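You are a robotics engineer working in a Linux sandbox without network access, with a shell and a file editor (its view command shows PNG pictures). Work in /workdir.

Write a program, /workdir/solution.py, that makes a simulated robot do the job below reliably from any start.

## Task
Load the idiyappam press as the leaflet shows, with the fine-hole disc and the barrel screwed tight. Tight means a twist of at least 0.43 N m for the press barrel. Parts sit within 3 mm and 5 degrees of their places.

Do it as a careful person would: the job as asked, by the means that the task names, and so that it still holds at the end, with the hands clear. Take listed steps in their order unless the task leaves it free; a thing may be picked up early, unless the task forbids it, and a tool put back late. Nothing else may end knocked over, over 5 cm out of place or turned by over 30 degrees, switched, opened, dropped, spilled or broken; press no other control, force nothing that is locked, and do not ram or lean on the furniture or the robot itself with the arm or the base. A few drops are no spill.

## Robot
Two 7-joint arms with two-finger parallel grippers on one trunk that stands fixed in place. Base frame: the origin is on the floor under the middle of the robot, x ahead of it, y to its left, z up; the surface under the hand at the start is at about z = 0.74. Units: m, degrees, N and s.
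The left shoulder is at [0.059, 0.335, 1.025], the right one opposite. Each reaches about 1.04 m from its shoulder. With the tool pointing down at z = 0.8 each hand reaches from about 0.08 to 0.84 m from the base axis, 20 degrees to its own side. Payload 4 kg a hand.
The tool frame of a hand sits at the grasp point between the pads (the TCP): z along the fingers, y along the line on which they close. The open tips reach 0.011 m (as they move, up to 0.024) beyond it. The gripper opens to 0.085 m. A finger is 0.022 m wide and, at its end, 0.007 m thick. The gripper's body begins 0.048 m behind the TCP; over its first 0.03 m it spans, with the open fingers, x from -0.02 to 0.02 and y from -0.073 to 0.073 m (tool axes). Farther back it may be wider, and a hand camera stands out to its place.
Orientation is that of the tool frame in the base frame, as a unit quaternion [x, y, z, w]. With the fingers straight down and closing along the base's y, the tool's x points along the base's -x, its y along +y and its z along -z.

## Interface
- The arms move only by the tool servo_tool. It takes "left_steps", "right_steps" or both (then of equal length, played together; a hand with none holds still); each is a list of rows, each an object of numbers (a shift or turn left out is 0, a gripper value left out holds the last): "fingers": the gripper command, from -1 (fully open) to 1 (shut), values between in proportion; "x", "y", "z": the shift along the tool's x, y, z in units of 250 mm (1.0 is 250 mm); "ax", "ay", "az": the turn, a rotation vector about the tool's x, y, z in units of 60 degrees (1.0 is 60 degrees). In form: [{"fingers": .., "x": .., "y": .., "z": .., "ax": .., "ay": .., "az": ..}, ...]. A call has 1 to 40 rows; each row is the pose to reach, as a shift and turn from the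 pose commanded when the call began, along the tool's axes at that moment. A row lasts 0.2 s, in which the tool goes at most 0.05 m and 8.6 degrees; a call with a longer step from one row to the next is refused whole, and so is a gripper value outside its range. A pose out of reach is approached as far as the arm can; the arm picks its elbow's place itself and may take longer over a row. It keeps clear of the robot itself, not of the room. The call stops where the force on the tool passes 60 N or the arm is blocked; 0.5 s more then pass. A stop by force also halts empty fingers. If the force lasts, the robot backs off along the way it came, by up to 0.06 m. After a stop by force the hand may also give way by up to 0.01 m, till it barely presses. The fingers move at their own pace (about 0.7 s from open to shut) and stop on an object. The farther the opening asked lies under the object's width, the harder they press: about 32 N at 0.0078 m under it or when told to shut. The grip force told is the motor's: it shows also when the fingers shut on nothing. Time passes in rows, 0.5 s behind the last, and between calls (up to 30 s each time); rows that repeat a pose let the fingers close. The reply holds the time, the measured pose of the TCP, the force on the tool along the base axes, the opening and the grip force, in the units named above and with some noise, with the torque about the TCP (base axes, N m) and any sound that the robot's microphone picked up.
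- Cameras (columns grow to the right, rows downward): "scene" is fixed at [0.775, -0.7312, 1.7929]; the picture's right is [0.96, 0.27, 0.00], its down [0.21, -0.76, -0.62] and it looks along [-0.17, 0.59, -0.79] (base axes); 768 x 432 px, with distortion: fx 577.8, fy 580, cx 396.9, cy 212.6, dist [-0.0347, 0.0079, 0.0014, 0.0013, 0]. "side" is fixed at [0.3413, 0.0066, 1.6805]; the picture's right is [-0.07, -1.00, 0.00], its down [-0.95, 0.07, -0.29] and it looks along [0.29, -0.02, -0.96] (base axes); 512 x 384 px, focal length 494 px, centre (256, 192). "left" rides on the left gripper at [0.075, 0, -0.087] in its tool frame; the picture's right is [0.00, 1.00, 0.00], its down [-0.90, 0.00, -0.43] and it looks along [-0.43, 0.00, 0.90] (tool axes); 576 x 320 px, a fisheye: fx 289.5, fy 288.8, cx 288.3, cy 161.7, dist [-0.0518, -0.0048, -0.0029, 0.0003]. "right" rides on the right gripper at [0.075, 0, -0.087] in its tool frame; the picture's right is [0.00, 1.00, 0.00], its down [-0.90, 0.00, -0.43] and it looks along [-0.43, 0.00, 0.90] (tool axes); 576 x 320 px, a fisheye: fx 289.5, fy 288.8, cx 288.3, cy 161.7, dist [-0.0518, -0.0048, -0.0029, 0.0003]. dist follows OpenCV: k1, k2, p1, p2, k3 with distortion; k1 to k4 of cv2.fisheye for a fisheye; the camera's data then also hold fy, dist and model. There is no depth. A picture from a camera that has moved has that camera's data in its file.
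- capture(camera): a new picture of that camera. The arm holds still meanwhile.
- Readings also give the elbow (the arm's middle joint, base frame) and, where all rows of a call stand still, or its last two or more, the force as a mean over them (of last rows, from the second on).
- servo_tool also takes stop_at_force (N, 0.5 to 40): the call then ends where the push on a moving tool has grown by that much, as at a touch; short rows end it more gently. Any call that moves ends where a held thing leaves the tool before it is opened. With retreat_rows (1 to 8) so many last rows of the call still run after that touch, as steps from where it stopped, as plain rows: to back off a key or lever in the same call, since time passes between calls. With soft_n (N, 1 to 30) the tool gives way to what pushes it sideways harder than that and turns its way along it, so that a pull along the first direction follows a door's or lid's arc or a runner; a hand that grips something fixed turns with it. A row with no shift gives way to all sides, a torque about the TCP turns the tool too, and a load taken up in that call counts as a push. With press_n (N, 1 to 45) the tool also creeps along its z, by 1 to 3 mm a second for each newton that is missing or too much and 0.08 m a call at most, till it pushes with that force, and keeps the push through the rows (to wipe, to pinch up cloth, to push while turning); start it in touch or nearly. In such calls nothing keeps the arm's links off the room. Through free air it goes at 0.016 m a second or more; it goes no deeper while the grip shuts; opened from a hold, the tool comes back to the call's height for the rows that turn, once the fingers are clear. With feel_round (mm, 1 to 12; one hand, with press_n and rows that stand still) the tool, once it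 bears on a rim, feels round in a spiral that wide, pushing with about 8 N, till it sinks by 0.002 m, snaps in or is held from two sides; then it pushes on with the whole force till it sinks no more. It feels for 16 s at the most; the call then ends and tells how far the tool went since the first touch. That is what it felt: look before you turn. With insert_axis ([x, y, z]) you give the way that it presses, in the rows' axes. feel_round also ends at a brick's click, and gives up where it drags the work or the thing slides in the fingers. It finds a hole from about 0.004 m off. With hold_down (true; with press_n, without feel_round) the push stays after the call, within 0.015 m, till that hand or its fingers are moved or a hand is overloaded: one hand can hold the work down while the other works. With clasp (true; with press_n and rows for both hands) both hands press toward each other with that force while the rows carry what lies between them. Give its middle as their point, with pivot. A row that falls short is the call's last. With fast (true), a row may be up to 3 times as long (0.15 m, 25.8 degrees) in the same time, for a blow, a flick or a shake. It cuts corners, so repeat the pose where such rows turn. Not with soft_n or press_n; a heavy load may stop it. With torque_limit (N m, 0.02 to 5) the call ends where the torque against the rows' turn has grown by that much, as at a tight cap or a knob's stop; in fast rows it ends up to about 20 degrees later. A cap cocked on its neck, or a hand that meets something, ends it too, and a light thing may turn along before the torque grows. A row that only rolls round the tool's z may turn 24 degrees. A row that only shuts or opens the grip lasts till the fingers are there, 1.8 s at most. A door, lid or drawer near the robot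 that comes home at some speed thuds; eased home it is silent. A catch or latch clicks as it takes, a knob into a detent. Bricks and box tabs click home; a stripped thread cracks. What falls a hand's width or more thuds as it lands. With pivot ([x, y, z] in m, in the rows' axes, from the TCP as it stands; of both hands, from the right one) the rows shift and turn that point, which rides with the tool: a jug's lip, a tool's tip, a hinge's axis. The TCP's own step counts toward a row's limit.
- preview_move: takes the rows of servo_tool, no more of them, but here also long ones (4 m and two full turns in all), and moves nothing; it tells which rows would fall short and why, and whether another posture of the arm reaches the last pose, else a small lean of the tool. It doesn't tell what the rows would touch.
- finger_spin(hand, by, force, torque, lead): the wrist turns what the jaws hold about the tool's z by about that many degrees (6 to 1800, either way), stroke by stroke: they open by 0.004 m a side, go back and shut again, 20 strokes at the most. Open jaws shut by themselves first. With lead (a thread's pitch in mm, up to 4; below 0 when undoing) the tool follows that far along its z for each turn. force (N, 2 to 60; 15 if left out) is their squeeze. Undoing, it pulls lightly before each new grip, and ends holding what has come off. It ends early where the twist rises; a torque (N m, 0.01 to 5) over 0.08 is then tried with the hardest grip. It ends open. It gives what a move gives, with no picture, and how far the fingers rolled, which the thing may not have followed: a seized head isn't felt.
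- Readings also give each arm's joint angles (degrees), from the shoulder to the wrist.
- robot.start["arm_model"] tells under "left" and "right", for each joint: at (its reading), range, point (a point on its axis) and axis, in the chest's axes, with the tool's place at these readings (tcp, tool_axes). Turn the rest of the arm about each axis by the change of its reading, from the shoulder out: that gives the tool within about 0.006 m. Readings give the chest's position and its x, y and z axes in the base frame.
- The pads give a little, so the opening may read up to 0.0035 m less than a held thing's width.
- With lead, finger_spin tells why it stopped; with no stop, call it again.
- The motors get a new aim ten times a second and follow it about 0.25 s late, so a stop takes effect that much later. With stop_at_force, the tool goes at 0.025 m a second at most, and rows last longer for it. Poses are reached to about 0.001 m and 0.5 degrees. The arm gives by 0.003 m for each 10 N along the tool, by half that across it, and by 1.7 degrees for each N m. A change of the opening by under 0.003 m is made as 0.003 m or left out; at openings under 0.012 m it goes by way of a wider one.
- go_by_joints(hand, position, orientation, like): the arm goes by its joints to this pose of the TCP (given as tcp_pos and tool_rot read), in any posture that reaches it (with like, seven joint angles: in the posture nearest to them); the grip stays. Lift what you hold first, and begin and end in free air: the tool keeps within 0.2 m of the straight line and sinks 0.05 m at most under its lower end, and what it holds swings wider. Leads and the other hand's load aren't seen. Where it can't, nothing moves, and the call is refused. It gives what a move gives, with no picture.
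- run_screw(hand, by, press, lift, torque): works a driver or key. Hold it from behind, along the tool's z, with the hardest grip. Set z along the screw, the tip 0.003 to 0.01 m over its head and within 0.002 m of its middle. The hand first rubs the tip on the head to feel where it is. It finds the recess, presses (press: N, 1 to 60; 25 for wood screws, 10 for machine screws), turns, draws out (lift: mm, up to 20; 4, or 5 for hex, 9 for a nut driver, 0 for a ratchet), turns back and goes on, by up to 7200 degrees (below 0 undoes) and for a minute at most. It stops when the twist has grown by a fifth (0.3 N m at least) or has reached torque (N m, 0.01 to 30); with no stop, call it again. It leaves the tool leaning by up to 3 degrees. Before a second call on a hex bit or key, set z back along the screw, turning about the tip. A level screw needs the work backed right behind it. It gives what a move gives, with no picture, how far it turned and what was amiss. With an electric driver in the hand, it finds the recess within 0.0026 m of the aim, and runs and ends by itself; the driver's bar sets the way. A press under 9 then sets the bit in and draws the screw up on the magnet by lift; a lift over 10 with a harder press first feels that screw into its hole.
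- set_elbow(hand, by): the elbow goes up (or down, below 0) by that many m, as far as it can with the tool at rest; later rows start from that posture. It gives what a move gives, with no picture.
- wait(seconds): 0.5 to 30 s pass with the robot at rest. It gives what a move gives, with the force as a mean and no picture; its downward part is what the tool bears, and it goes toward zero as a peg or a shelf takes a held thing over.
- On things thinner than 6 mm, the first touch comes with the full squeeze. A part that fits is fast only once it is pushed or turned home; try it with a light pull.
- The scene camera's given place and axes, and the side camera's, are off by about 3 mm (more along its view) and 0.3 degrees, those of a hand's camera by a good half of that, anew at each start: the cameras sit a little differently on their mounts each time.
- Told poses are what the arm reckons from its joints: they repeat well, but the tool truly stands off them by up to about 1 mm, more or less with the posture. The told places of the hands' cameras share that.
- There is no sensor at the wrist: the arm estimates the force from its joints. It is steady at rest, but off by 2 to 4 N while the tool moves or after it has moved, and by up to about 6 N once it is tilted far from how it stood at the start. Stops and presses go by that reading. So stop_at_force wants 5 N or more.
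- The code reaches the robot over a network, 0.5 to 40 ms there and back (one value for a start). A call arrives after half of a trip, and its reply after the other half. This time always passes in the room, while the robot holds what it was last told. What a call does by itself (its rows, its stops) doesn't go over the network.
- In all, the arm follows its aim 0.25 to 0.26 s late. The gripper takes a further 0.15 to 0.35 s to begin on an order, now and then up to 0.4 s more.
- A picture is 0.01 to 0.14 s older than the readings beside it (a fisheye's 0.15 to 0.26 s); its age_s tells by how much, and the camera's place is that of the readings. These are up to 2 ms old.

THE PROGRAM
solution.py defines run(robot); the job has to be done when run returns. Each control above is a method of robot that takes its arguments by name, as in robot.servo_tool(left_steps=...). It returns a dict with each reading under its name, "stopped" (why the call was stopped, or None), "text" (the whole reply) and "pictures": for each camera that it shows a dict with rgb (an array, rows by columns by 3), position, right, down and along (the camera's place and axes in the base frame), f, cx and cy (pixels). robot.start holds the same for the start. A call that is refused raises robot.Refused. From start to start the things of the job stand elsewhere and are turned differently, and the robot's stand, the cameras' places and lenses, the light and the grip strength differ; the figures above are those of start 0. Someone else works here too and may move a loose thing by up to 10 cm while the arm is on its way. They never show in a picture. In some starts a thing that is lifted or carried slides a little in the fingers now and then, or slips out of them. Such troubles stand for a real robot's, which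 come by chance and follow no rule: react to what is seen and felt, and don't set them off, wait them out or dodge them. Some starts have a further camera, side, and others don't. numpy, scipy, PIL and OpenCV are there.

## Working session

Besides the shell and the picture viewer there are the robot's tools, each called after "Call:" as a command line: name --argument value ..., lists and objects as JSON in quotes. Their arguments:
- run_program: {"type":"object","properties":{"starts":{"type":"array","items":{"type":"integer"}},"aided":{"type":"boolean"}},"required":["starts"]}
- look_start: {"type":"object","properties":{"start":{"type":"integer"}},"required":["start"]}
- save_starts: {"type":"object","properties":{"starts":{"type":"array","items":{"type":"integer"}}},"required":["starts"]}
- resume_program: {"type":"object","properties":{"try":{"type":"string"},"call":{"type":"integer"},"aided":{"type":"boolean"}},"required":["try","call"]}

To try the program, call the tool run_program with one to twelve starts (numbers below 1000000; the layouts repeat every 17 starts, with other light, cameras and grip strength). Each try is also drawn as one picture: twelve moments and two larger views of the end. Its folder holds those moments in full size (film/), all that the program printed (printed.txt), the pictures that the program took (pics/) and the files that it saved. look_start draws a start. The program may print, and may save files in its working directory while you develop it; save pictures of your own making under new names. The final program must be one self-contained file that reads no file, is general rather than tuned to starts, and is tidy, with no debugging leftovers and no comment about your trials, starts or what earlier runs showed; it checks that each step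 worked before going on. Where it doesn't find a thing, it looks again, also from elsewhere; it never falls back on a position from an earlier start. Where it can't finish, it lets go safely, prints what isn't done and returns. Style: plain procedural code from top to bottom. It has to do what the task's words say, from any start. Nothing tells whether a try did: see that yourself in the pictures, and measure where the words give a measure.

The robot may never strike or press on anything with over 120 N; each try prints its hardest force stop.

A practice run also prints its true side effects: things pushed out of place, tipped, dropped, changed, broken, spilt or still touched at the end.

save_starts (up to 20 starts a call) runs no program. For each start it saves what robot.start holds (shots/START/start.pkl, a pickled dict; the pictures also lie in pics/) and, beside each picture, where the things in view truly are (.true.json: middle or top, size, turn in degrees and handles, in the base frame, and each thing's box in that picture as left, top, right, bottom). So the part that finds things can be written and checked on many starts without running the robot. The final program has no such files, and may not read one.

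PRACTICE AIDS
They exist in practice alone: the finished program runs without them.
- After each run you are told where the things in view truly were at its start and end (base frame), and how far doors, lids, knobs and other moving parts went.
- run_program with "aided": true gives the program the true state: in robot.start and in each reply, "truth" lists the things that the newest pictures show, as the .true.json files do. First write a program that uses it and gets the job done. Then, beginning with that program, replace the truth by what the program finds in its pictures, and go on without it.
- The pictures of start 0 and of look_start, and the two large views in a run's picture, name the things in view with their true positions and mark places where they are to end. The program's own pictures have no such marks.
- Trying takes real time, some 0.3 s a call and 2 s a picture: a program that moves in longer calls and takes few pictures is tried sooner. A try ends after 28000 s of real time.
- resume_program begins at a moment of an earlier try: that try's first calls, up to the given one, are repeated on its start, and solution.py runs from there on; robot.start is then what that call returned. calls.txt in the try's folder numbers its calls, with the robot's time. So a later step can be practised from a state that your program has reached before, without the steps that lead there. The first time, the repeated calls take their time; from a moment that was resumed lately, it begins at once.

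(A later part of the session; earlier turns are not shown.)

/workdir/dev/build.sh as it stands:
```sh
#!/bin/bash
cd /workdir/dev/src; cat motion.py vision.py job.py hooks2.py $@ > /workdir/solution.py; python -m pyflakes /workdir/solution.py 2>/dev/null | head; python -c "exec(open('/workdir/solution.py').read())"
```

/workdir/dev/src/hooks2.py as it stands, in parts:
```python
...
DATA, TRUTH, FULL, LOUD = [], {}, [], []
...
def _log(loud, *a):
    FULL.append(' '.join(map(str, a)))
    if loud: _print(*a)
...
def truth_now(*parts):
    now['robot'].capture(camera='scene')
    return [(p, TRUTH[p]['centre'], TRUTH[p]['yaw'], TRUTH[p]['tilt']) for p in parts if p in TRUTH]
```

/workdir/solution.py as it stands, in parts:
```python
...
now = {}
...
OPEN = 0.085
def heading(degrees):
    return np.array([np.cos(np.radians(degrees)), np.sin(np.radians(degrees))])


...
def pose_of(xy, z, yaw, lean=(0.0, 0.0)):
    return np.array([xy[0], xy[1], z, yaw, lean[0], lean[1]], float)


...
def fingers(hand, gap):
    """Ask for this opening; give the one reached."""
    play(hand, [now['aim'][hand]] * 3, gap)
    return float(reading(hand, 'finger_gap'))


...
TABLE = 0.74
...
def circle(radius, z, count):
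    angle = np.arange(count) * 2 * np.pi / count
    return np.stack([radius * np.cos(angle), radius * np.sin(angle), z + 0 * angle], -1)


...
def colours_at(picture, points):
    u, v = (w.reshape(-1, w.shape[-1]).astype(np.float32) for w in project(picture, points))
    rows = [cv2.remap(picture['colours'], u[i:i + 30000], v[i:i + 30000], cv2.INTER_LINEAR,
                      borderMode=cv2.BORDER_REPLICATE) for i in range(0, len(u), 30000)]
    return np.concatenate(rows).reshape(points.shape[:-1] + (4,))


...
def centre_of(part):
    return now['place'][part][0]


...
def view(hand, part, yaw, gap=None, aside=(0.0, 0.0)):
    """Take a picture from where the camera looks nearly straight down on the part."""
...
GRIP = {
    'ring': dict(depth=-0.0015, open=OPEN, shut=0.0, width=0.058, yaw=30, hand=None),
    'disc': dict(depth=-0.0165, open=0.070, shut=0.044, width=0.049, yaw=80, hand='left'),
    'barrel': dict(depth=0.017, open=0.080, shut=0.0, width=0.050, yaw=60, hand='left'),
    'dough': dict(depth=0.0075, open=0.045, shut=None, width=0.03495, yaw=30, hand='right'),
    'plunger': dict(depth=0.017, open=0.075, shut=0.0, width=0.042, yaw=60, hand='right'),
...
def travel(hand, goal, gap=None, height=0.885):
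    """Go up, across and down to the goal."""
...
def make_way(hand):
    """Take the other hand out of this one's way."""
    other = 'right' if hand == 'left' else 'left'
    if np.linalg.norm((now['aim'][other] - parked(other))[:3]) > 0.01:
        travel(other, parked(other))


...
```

Call:
run_program --starts '[212,213,214,215,216,217,218,219,220,221,222,223]'

```text
start 212: the program ran to its end; ended at 523 s after 374 calls; force stops 0; side effects: none; picture: runs/069_start212/film.png
truly, at the start (base frame, m): press ring middle [0.66, -0.072, 0.751], turned -95.0 degrees; fine-hole disc middle [0.59, 0.14, 0.757], turned -97.0 degrees; dough roll middle [0.603, -0.249, 0.77], turned -91.0 degrees; press plunger middle [0.702, -0.29, 0.795], turned -91.0 degrees; press barrel middle [0.694, 0.128, 0.791], turned -97.0 degrees; star disc middle [0.598, 0.21, 0.757], turned -97.0 degrees; slot disc middle [0.581, 0.071, 0.757], turned -97.0 degrees; blue tray middle [0.644, 0.134, 0.748], turned -97.0 degrees; green tray middle [0.657, -0.29, 0.745], turned -91.0 degrees
truly, at the end (base frame, m): press ring middle [0.446, -0.005, 0.751], turned 135.0 degrees; fine-hole disc middle [0.447, -0.005, 0.745], turned 166.0 degrees; dough roll middle [0.447, -0.004, 0.772], turned -93.0 degrees; press plunger middle [0.445, -0.004, 0.849], turned -52.0 degrees; press barrel middle [0.446, -0.005, 0.794], turned 127.0 degrees; star disc middle [0.598, 0.21, 0.757], turned -97.0 degrees; green tray middle [0.657, -0.29, 0.745], turned -91.0 degrees; slot disc middle [0.582, 0.071, 0.757], turned -97.0 degrees; blue tray middle [0.644, 0.134, 0.748], turned -97.0 degrees
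The barrel is tight, at a twist of 0.90 N m.
The press is loaded.

start 213: the program ran to its end; ended at 548 s after 408 calls; force stops 0; side effects: none; picture: runs/069_start213/film.png
truly, at the start (base frame, m): press ring middle [0.652, 0.046, 0.751], turned -77.0 degrees; fine-hole disc middle [0.607, 0.253, 0.757], turned -86.0 degrees; dough roll middle [0.612, -0.149, 0.77], turned -101.0 degrees; press plunger middle [0.702, -0.208, 0.795], turned -101.0 degrees; press barrel middle [0.712, 0.261, 0.791], turned -86.0 degrees; green tray middle [0.658, -0.199, 0.745], turned -101.0 degrees; star disc middle [0.602, 0.323, 0.757], turned -86.0 degrees; slot disc middle [0.613, 0.184, 0.757], turned -86.0 degrees; blue tray middle [0.662, 0.257, 0.748], turned -86.0 degrees
truly, at the end (base frame, m): press ring middle [0.454, 0.009, 0.751], turned 141.0 degrees; fine-hole disc middle [0.454, 0.008, 0.745], turned 156.0 degrees; dough roll middle [0.452, 0.007, 0.772], turned -101.0 degrees; press plunger middle [0.453, 0.008, 0.849], turned -63.0 degrees; press barrel middle [0.454, 0.009, 0.794], turned 116.0 degrees; star disc middle [0.602, 0.323, 0.757], turned -86.0 degrees; slot disc middle [0.613, 0.184, 0.757], turned -86.0 degrees; blue tray middle [0.662, 0.257, 0.748], turned -86.0 degrees; green tray middle [0.658, -0.199, 0.745], turned -101.0 degrees
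The barrel is tight, at a twist of 0.70 N m.
The press is loaded.

start 214: the program ran to its end; ended at 610 s after 458 calls; force stops 0; side effects: none; picture: runs/069_start214/film.png
truly, at the start (base frame, m): press ring middle [0.696, -0.036, 0.751], turned -84.0 degrees; fine-hole disc middle [0.658, 0.185, 0.757], turned -83.0 degrees; dough roll middle [0.668, -0.196, 0.77], turned -91.0 degrees; press plunger middle [0.767, -0.237, 0.795], turned -91.0 degrees; press barrel middle [0.762, 0.198, 0.791], turned -83.0 degrees; star disc middle [0.649, 0.254, 0.757], turned -83.0 degrees; slot disc middle [0.666, 0.115, 0.757], turned -83.0 degrees; blue tray middle [0.712, 0.192, 0.748], turned -83.0 degrees; green tray middle [0.722, -0.236, 0.745], turned -91.0 degrees
truly, at the end (base frame, m): press ring middle [0.45, 0.003, 0.751], turned 137.0 degrees; fine-hole disc middle [0.45, 0.002, 0.745], turned 160.0 degrees; dough roll middle [0.45, 0.0, 0.772], turned -102.0 degrees; press plunger middle [0.45, 0.003, 0.849], turned -58.0 degrees; press barrel middle [0.45, 0.003, 0.794], turned 120.0 degrees; star disc middle [0.649, 0.254, 0.757], turned -83.0 degrees; slot disc middle [0.667, 0.115, 0.757], turned -83.0 degrees; green tray middle [0.722, -0.236, 0.745], turned -91.0 degrees; blue tray middle [0.712, 0.192, 0.748], turned -83.0 degrees
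The barrel is tight, at a twist of 0.85 N m.
The press is loaded.

start 215: the program ran to its end; ended at 508 s after 366 calls; force stops 0; side effects: none; picture: runs/069_start215/film.png
truly, at the start (base frame, m): press ring middle [0.661, -0.079, 0.751], turned -104.0 degrees; fine-hole disc middle [0.6, 0.117, 0.757], turned -77.0 degrees; dough roll middle [0.607, -0.247, 0.77], turned -89.0 degrees; press plunger middle [0.708, -0.285, 0.795], turned -89.0 degrees; press barrel middle [0.702, 0.141, 0.791], turned -77.0 degrees; star disc middle [0.584, 0.185, 0.757], turned -77.0 degrees; slot disc middle [0.616, 0.049, 0.757], turned -77.0 degrees; green tray middle [0.663, -0.286, 0.745], turned -89.0 degrees; blue tray middle [0.653, 0.129, 0.748], turned -77.0 degrees
truly, at the end (base frame, m): press ring middle [0.461, -0.015, 0.751], turned 115.0 degrees; fine-hole disc middle [0.461, -0.016, 0.745], turned 163.0 degrees; dough roll middle [0.46, -0.014, 0.772], turned -95.0 degrees; press plunger middle [0.461, -0.014, 0.849], turned -58.0 degrees; press barrel middle [0.461, -0.015, 0.794], turned 121.0 degrees; star disc middle [0.584, 0.185, 0.757], turned -77.0 degrees; green tray middle [0.663, -0.286, 0.745], turned -89.0 degrees; blue tray middle [0.653, 0.129, 0.748], turned -77.0 degrees; slot disc middle [0.616, 0.049, 0.757], turned -77.0 degrees
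The barrel is tight, at a twist of 0.91 N m.
The press is loaded.

start 216: the program ran to its end; ended at 571 s after 427 calls; force stops 0; side effects: none; picture: runs/069_start216/film.png
truly, at the start (base frame, m): press ring middle [0.665, -0.065, 0.751], turned -92.0 degrees; fine-hole disc middle [0.602, 0.174, 0.757], turned -103.0 degrees; dough roll middle [0.581, -0.245, 0.77], turned -74.0 degrees; press plunger middle [0.689, -0.255, 0.795], turned -74.0 degrees; press barrel middle [0.705, 0.151, 0.791], turned -103.0 degrees; green tray middle [0.645, -0.268, 0.745], turned -74.0 degrees; slot disc middle [0.587, 0.106, 0.757], turned -103.0 degrees; star disc middle [0.618, 0.243, 0.757], turned -103.0 degrees; blue tray middle [0.656, 0.162, 0.748], turned -103.0 degrees
truly, at the end (base frame, m): press ring middle [0.454, 0.002, 0.751], turned 137.0 degrees; fine-hole disc middle [0.453, 0.002, 0.745], turned 92.0 degrees; dough roll middle [0.456, 0.003, 0.772], turned -75.0 degrees; press plunger middle [0.454, 0.002, 0.849], turned -54.0 degrees; press barrel middle [0.454, 0.002, 0.794], turned 124.0 degrees; star disc middle [0.618, 0.242, 0.757], turned -103.0 degrees; green tray middle [0.645, -0.268, 0.745], turned -74.0 degrees; slot disc middle [0.587, 0.106, 0.757], turned -103.0 degrees; blue tray middle [0.656, 0.162, 0.748], turned -103.0 degrees
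The barrel is tight, at a twist of 0.91 N m.
The press is loaded.

start 217: the program ran to its end; ended at 521 s after 383 calls; force stops 0; side effects: none; picture: runs/069_start217/film.png
truly, at the start (base frame, m): press ring middle [0.633, -0.03, 0.751], turned -75.0 degrees; fine-hole disc middle [0.604, 0.21, 0.757], turned -94.0 degrees; dough roll middle [0.607, -0.187, 0.77], turned -99.0 degrees; press plunger middle [0.699, -0.243, 0.795], turned -99.0 degrees; press barrel middle [0.709, 0.201, 0.791], turned -94.0 degrees; green tray middle [0.655, -0.235, 0.745], turned -99.0 degrees; slot disc middle [0.599, 0.14, 0.757], turned -94.0 degrees; star disc middle [0.61, 0.279, 0.757], turned -94.0 degrees; blue tray middle [0.659, 0.205, 0.748], turned -94.0 degrees; leaflet middle [0.904, -0.008, 0.873], turned -92.0 degrees
truly, at the end (base frame, m): press ring middle [0.457, -0.003, 0.751], turned 158.0 degrees; fine-hole disc middle [0.456, -0.003, 0.745], turned 166.0 degrees; dough roll middle [0.458, -0.001, 0.772], turned -94.0 degrees; press plunger middle [0.456, -0.003, 0.849], turned -54.0 degrees; press barrel middle [0.457, -0.003, 0.794], turned 125.0 degrees; star disc middle [0.61, 0.279, 0.757], turned -95.0 degrees; slot disc middle [0.599, 0.14, 0.757], turned -95.0 degrees; green tray middle [0.655, -0.235, 0.745], turned -99.0 degrees; blue tray middle [0.659, 0.205, 0.748], turned -95.0 degrees
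The barrel is tight, at a twist of 1.01 N m.
The press is loaded.

start 218: the program ran to its end; ended at 535 s after 387 calls; force stops 0; side effects: none; picture: runs/069_start218/film.png
truly, at the start (base frame, m): press ring middle [0.694, 0.087, 0.751], turned -105.0 degrees; fine-hole disc middle [0.645, 0.326, 0.757], turned -97.0 degrees; dough roll middle [0.65, -0.096, 0.77], turned -81.0 degrees; press plunger middle [0.756, -0.12, 0.795], turned -81.0 degrees; press barrel middle [0.749, 0.313, 0.791], turned -97.0 degrees; star disc middle [0.654, 0.395, 0.757], turned -97.0 degrees; slot disc middle [0.636, 0.257, 0.757], turned -97.0 degrees; blue tray middle [0.7, 0.319, 0.748], turned -97.0 degrees; green tray middle [0.711, -0.127, 0.745], turned -81.0 degrees
truly, at the end (base frame, m): press ring middle [0.453, -0.003, 0.751], turned 125.0 degrees; fine-hole disc middle [0.453, -0.003, 0.745], turned 169.0 degrees; dough roll middle [0.453, -0.002, 0.772], turned -75.0 degrees; press plunger middle [0.453, -0.003, 0.849], turned -54.0 degrees; press barrel middle [0.453, -0.003, 0.794], turned 125.0 degrees; slot disc middle [0.636, 0.257, 0.757], turned -97.0 degrees; star disc middle [0.654, 0.395, 0.757], turned -97.0 degrees; blue tray middle [0.7, 0.319, 0.748], turned -97.0 degrees; green tray middle [0.711, -0.127, 0.745], turned -81.0 degrees
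The barrel is tight, at a twist of 0.85 N m.
The press is loaded.

start 219: the program ran to its end; ended at 529 s after 376 calls; force stops 0; side effects: none; picture: runs/069_start219/film.png
truly, at the start (base frame, m): press ring middle [0.684, 0.081, 0.751], turned -100.0 degrees; fine-hole disc middle [0.645, 0.326, 0.757], turned -95.0 degrees; dough roll middle [0.642, -0.075, 0.77], turned -87.0 degrees; press plunger middle [0.744, -0.11, 0.795], turned -87.0 degrees; press barrel middle [0.749, 0.317, 0.791], turned -95.0 degrees; green tray middle [0.699, -0.112, 0.745], turned -87.0 degrees; star disc middle [0.651, 0.396, 0.757], turned -95.0 degrees; slot disc middle [0.639, 0.257, 0.757], turned -95.0 degrees; blue tray middle [0.699, 0.322, 0.748], turned -95.0 degrees
truly, at the end (base frame, m): press ring middle [0.457, -0.009, 0.751], turned 131.0 degrees; fine-hole disc middle [0.458, -0.01, 0.745], turned 165.0 degrees; dough roll middle [0.457, -0.008, 0.772], turned -89.0 degrees; press plunger middle [0.457, -0.009, 0.849], turned -51.0 degrees; press barrel middle [0.457, -0.009, 0.794], turned 128.0 degrees; slot disc middle [0.639, 0.257, 0.757], turned -95.0 degrees; star disc middle [0.651, 0.396, 0.757], turned -95.0 degrees; blue tray middle [0.7, 0.322, 0.748], turned -95.0 degrees; green tray middle [0.699, -0.112, 0.745], turned -87.0 degrees
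The barrel is tight, at a twist of 0.95 N m.
The press is loaded.

start 220: the program ran to its end; ended at 502 s after 352 calls; force stops 0; side effects: none; picture: runs/069_start220/film.png
truly, at the start (base frame, m): press ring middle [0.568, 0.011, 0.751], turned -83.0 degrees; fine-hole disc middle [0.552, 0.23, 0.757], turned -87.0 degrees; dough roll middle [0.564, -0.14, 0.77], turned -93.0 degrees; press plunger middle [0.661, -0.186, 0.795], turned -93.0 degrees; press barrel middle [0.657, 0.236, 0.791], turned -87.0 degrees; slot disc middle [0.556, 0.16, 0.757], turned -87.0 degrees; green tray middle [0.617, -0.183, 0.745], turned -93.0 degrees; star disc middle [0.549, 0.3, 0.757], turned -87.0 degrees; blue tray middle [0.607, 0.233, 0.748], turned -87.0 degrees; leaflet middle [0.854, 0.028, 0.873], turned -92.0 degrees
truly, at the end (base frame, m): press ring middle [0.463, -0.001, 0.751], turned 137.0 degrees; fine-hole disc middle [0.463, -0.001, 0.745], turned 166.0 degrees; dough roll middle [0.465, 0.0, 0.772], turned -93.0 degrees; press plunger middle [0.464, -0.002, 0.849], turned -56.0 degrees; press barrel middle [0.463, -0.001, 0.794], turned 124.0 degrees; star disc middle [0.549, 0.3, 0.757], turned -87.0 degrees; slot disc middle [0.556, 0.16, 0.757], turned -87.0 degrees; blue tray middle [0.607, 0.233, 0.748], turned -87.0 degrees; green tray middle [0.617, -0.183, 0.745], turned -93.0 degrees
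The barrel is tight, at a twist of 1.03 N m.
The press is loaded.

start 221: the program ran to its end; ended at 510 s after 373 calls; force stops 0; side effects: none; picture: runs/069_start221/film.png
truly, at the start (base frame, m): press ring middle [0.661, 0.002, 0.751], turned -84.0 degrees; fine-hole disc middle [0.603, 0.219, 0.757], turned -95.0 degrees; dough roll middle [0.621, -0.192, 0.77], turned -91.0 degrees; press plunger middle [0.72, -0.233, 0.795], turned -91.0 degrees; press barrel middle [0.707, 0.21, 0.791], turned -95.0 degrees; slot disc middle [0.597, 0.149, 0.757], turned -95.0 degrees; star disc middle [0.609, 0.289, 0.757], turned -95.0 degrees; blue tray middle [0.658, 0.214, 0.748], turned -95.0 degrees; green tray middle [0.675, -0.233, 0.745], turned -91.0 degrees
truly, at the end (base frame, m): press ring middle [0.455, 0.001, 0.751], turned 137.0 degrees; fine-hole disc middle [0.455, 0.002, 0.745], turned 158.0 degrees; dough roll middle [0.454, 0.002, 0.772], turned -93.0 degrees; press plunger middle [0.456, 0.001, 0.849], turned -60.0 degrees; press barrel middle [0.455, 0.001, 0.794], turned 119.0 degrees; star disc middle [0.609, 0.289, 0.757], turned -95.0 degrees; slot disc middle [0.597, 0.149, 0.757], turned -95.0 degrees; blue tray middle [0.657, 0.214, 0.748], turned -95.0 degrees; green tray middle [0.675, -0.233, 0.745], turned -91.0 degrees
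The barrel is tight, at a twist of 1.03 N m.
The press is loaded.

start 222: the program ran to its end; ended at 499 s after 364 calls; force stops 0; side effects: none; picture: runs/069_start222/film.png
truly, at the start (base frame, m): press ring middle [0.598, -0.039, 0.751], turned -112.0 degrees; fine-hole disc middle [0.551, 0.213, 0.757], turned -95.0 degrees; dough roll middle [0.561, -0.189, 0.77], turned -102.0 degrees; press plunger middle [0.65, -0.248, 0.795], turned -102.0 degrees; press barrel middle [0.656, 0.203, 0.791], turned -95.0 degrees; slot disc middle [0.545, 0.143, 0.757], turned -95.0 degrees; green tray middle [0.606, -0.239, 0.745], turned -102.0 degrees; star disc middle [0.557, 0.282, 0.757], turned -95.0 degrees; blue tray middle [0.606, 0.208, 0.748], turned -95.0 degrees
truly, at the end (base frame, m): press ring middle [0.467, -0.012, 0.751], turned 111.0 degrees; fine-hole disc middle [0.466, -0.012, 0.745], turned 160.0 degrees; dough roll middle [0.465, -0.012, 0.772], turned -101.0 degrees; press plunger middle [0.466, -0.012, 0.849], turned -60.0 degrees; press barrel middle [0.467, -0.012, 0.794], turned 119.0 degrees; star disc middle [0.558, 0.282, 0.757], turned -95.0 degrees; slot disc middle [0.545, 0.143, 0.757], turned -95.0 degrees; green tray middle [0.606, -0.239, 0.745], turned -102.0 degrees; blue tray middle [0.606, 0.208, 0.748], turned -95.0 degrees
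The barrel is tight, at a twist of 0.95 N m.
The press is loaded.

start 223: the program ran to its end; ended at 533 s after 379 calls; force stops 0; side effects: none; picture: runs/069_start223/film.png
truly, at the start (base frame, m): press ring middle [0.597, 0.052, 0.751], turned -105.0 degrees; fine-hole disc middle [0.566, 0.242, 0.757], turned -91.0 degrees; dough roll middle [0.559, -0.142, 0.77], turned -92.0 degrees; press plunger middle [0.657, -0.186, 0.795], turned -92.0 degrees; press barrel middle [0.671, 0.24, 0.791], turned -91.0 degrees; star disc middle [0.567, 0.312, 0.757], turned -91.0 degrees; slot disc middle [0.564, 0.172, 0.757], turned -91.0 degrees; blue tray middle [0.621, 0.241, 0.748], turned -91.0 degrees; green tray middle [0.612, -0.185, 0.745], turned -92.0 degrees
truly, at the end (base frame, m): press ring middle [0.459, -0.011, 0.751], turned 114.0 degrees; fine-hole disc middle [0.458, -0.012, 0.745], turned 157.0 degrees; dough roll middle [0.459, -0.011, 0.772], turned -93.0 degrees; press plunger middle [0.459, -0.011, 0.849], turned -61.0 degrees; press barrel middle [0.459, -0.011, 0.794], turned 118.0 degrees; star disc middle [0.567, 0.312, 0.757], turned -91.0 degrees; slot disc middle [0.564, 0.172, 0.757], turned -91.0 degrees; blue tray middle [0.621, 0.241, 0.748], turned -91.0 degrees; green tray middle [0.612, -0.185, 0.745], turned -92.0 degrees
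The barrel is tight, at a twist of 0.85 N m.
The press is loaded.
```

View /workdir/runs/069_start214/film.png

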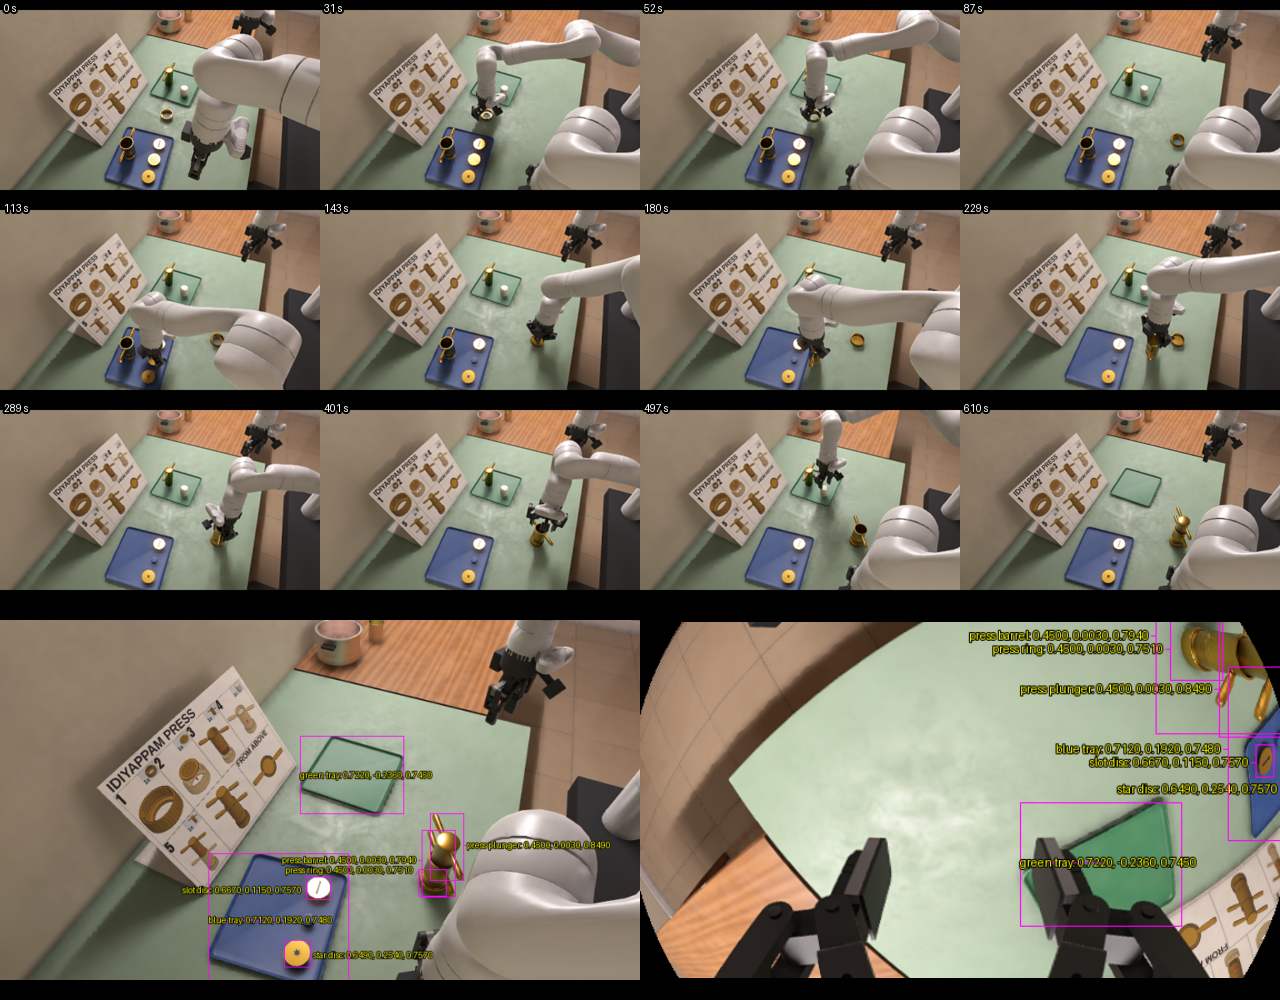

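View /workdir/runs/069_start216/film.png

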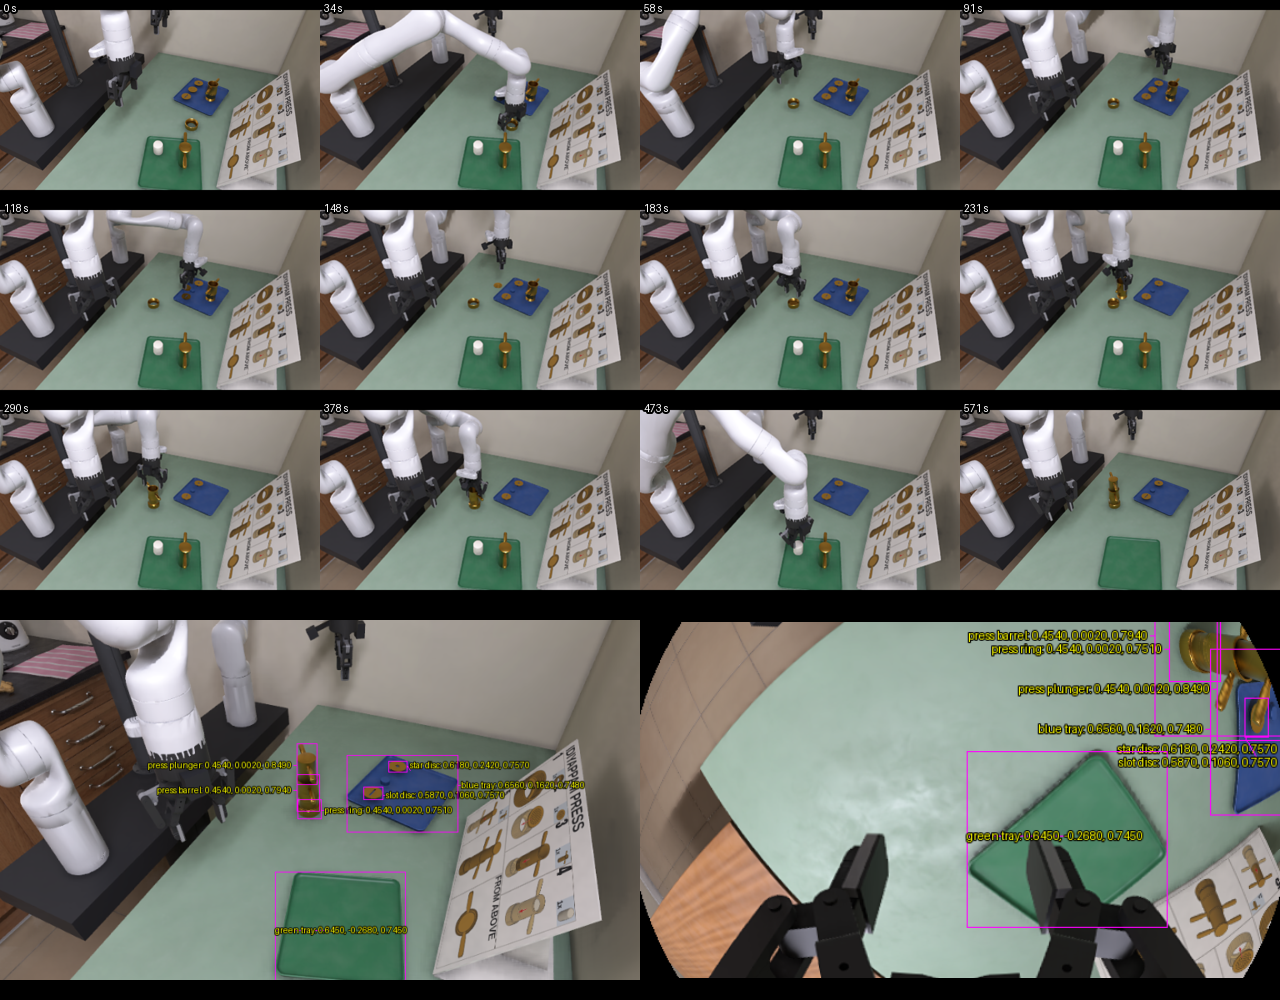

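```bash
cd /workdir/runs; ls 069_start214 069_start214/pics | head -30; head -20 069_start214/calls.txt; grep -il -E "thud|slip|slid|left the" 069_start*/calls.txt 064_start*/calls.txt
```

```text
069_start214:
calls.txt
film
film.png
pics
printed.txt
solution.py

069_start214/pics:
000_left.json
000_left.png
000_right.json
000_right.png
000_scene.json
000_scene.png
000_side.json
000_side.png
004_left.json
004_left.png
007_right.json
007_right.png
010_left.json
010_left.png
012_right.json
012_right.png
019_right.json
019_right.png
022_right.json
022_right.png
027_right.json
1 1.4 s go_by_joints
2 3.6 s go_by_joints
3 4.8 s servo_tool
4 4.8 s capture
5 6.0 s servo_tool
6 6.0 s capture
7 7.8 s servo_tool
8 8.7 s servo_tool
9 8.7 s capture
10 10.5 s servo_tool
11 10.5 s capture
12 19.2 s set_elbow
13 21.3 s servo_tool
14 23.5 s set_elbow
15 25.8 s servo_tool
16 25.8 s capture
17 26.8 s servo_tool
18 28.2 s servo_tool
19 28.3 s capture
20 29.3 s servo_tool
```

```bash
cd /workdir/dev/src; cat > exp_drop2.py <<'EOF'

import os
RNG = np.random.default_rng(int.from_bytes(os.urandom(4), 'little'))
PLAN = {'dough': [RNG.uniform(0.004, 0.055)], 'plunger': [RNG.uniform(0.004, 0.055)]}
_move = move
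def move(hand, goal, speed=0.2, gap=None, **options):
    f = sys._getframe(1)
    if f.f_code.co_name == 'bring_over' and PLAN.get(f.f_locals['part']):
        part = f.f_locals['part']; d = PLAN[part].pop(0)
        way = heading(f.f_locals['yaw'])
        _move(hand, goal + np.r_[d * way, 0, 0, 0, 0], speed)
        fingers(hand, GRIP[part]['width'] + 0.008)
        fingers(hand, GRIP[part]['width'] + 0.008)
        fingers(hand, 0.0 if part != 'dough' else 0.034) if 0 else None
        _log(True, 'DROPPED', part, 'at %.0f mm' % (d * 1000), truth_now(part, 'barrel'))
        now['held'] = None
        return False
    return _move(hand, goal, speed, gap, **options)
_dough_in = dough_is_in
def dough_is_in(hand):
    ok = _dough_in(hand)
    picture = DATA[-1]
    _log(True, 'DOUGHIN', len(DATA) - 1, ok, truth_now('dough', 'barrel')); return ok
_load_dough = load_dough
def load_dough():
    make_way('right'); travel('right', pose_of(centre_of('press'), 0.9, -30), OPEN)
    picture = view('right', 'press', -30)
    top = np.r_[centre_of('press')[:2], TABLE + 0.058]
    _log(True, 'EMPTY', len(DATA) - 1, np.median(colours_at(picture, top + circle(0.006, 0, 24)), 0))
    _load_dough()
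STEPS = tuple((n, load_dough if s is _load_dough else s) for n, s in STEPS)
EOF
../build.sh exp_drop2.py; tail -5 /workdir/solution.py
```

```text
    picture = view('right', 'press', -30)
    top = np.r_[centre_of('press')[:2], TABLE + 0.058]
    _log(True, 'EMPTY', len(DATA) - 1, np.median(colours_at(picture, top + circle(0.006, 0, 24)), 0))
    _load_dough()
STEPS = tuple((n, load_dough if s is _load_dough else s) for n, s in STEPS)
```

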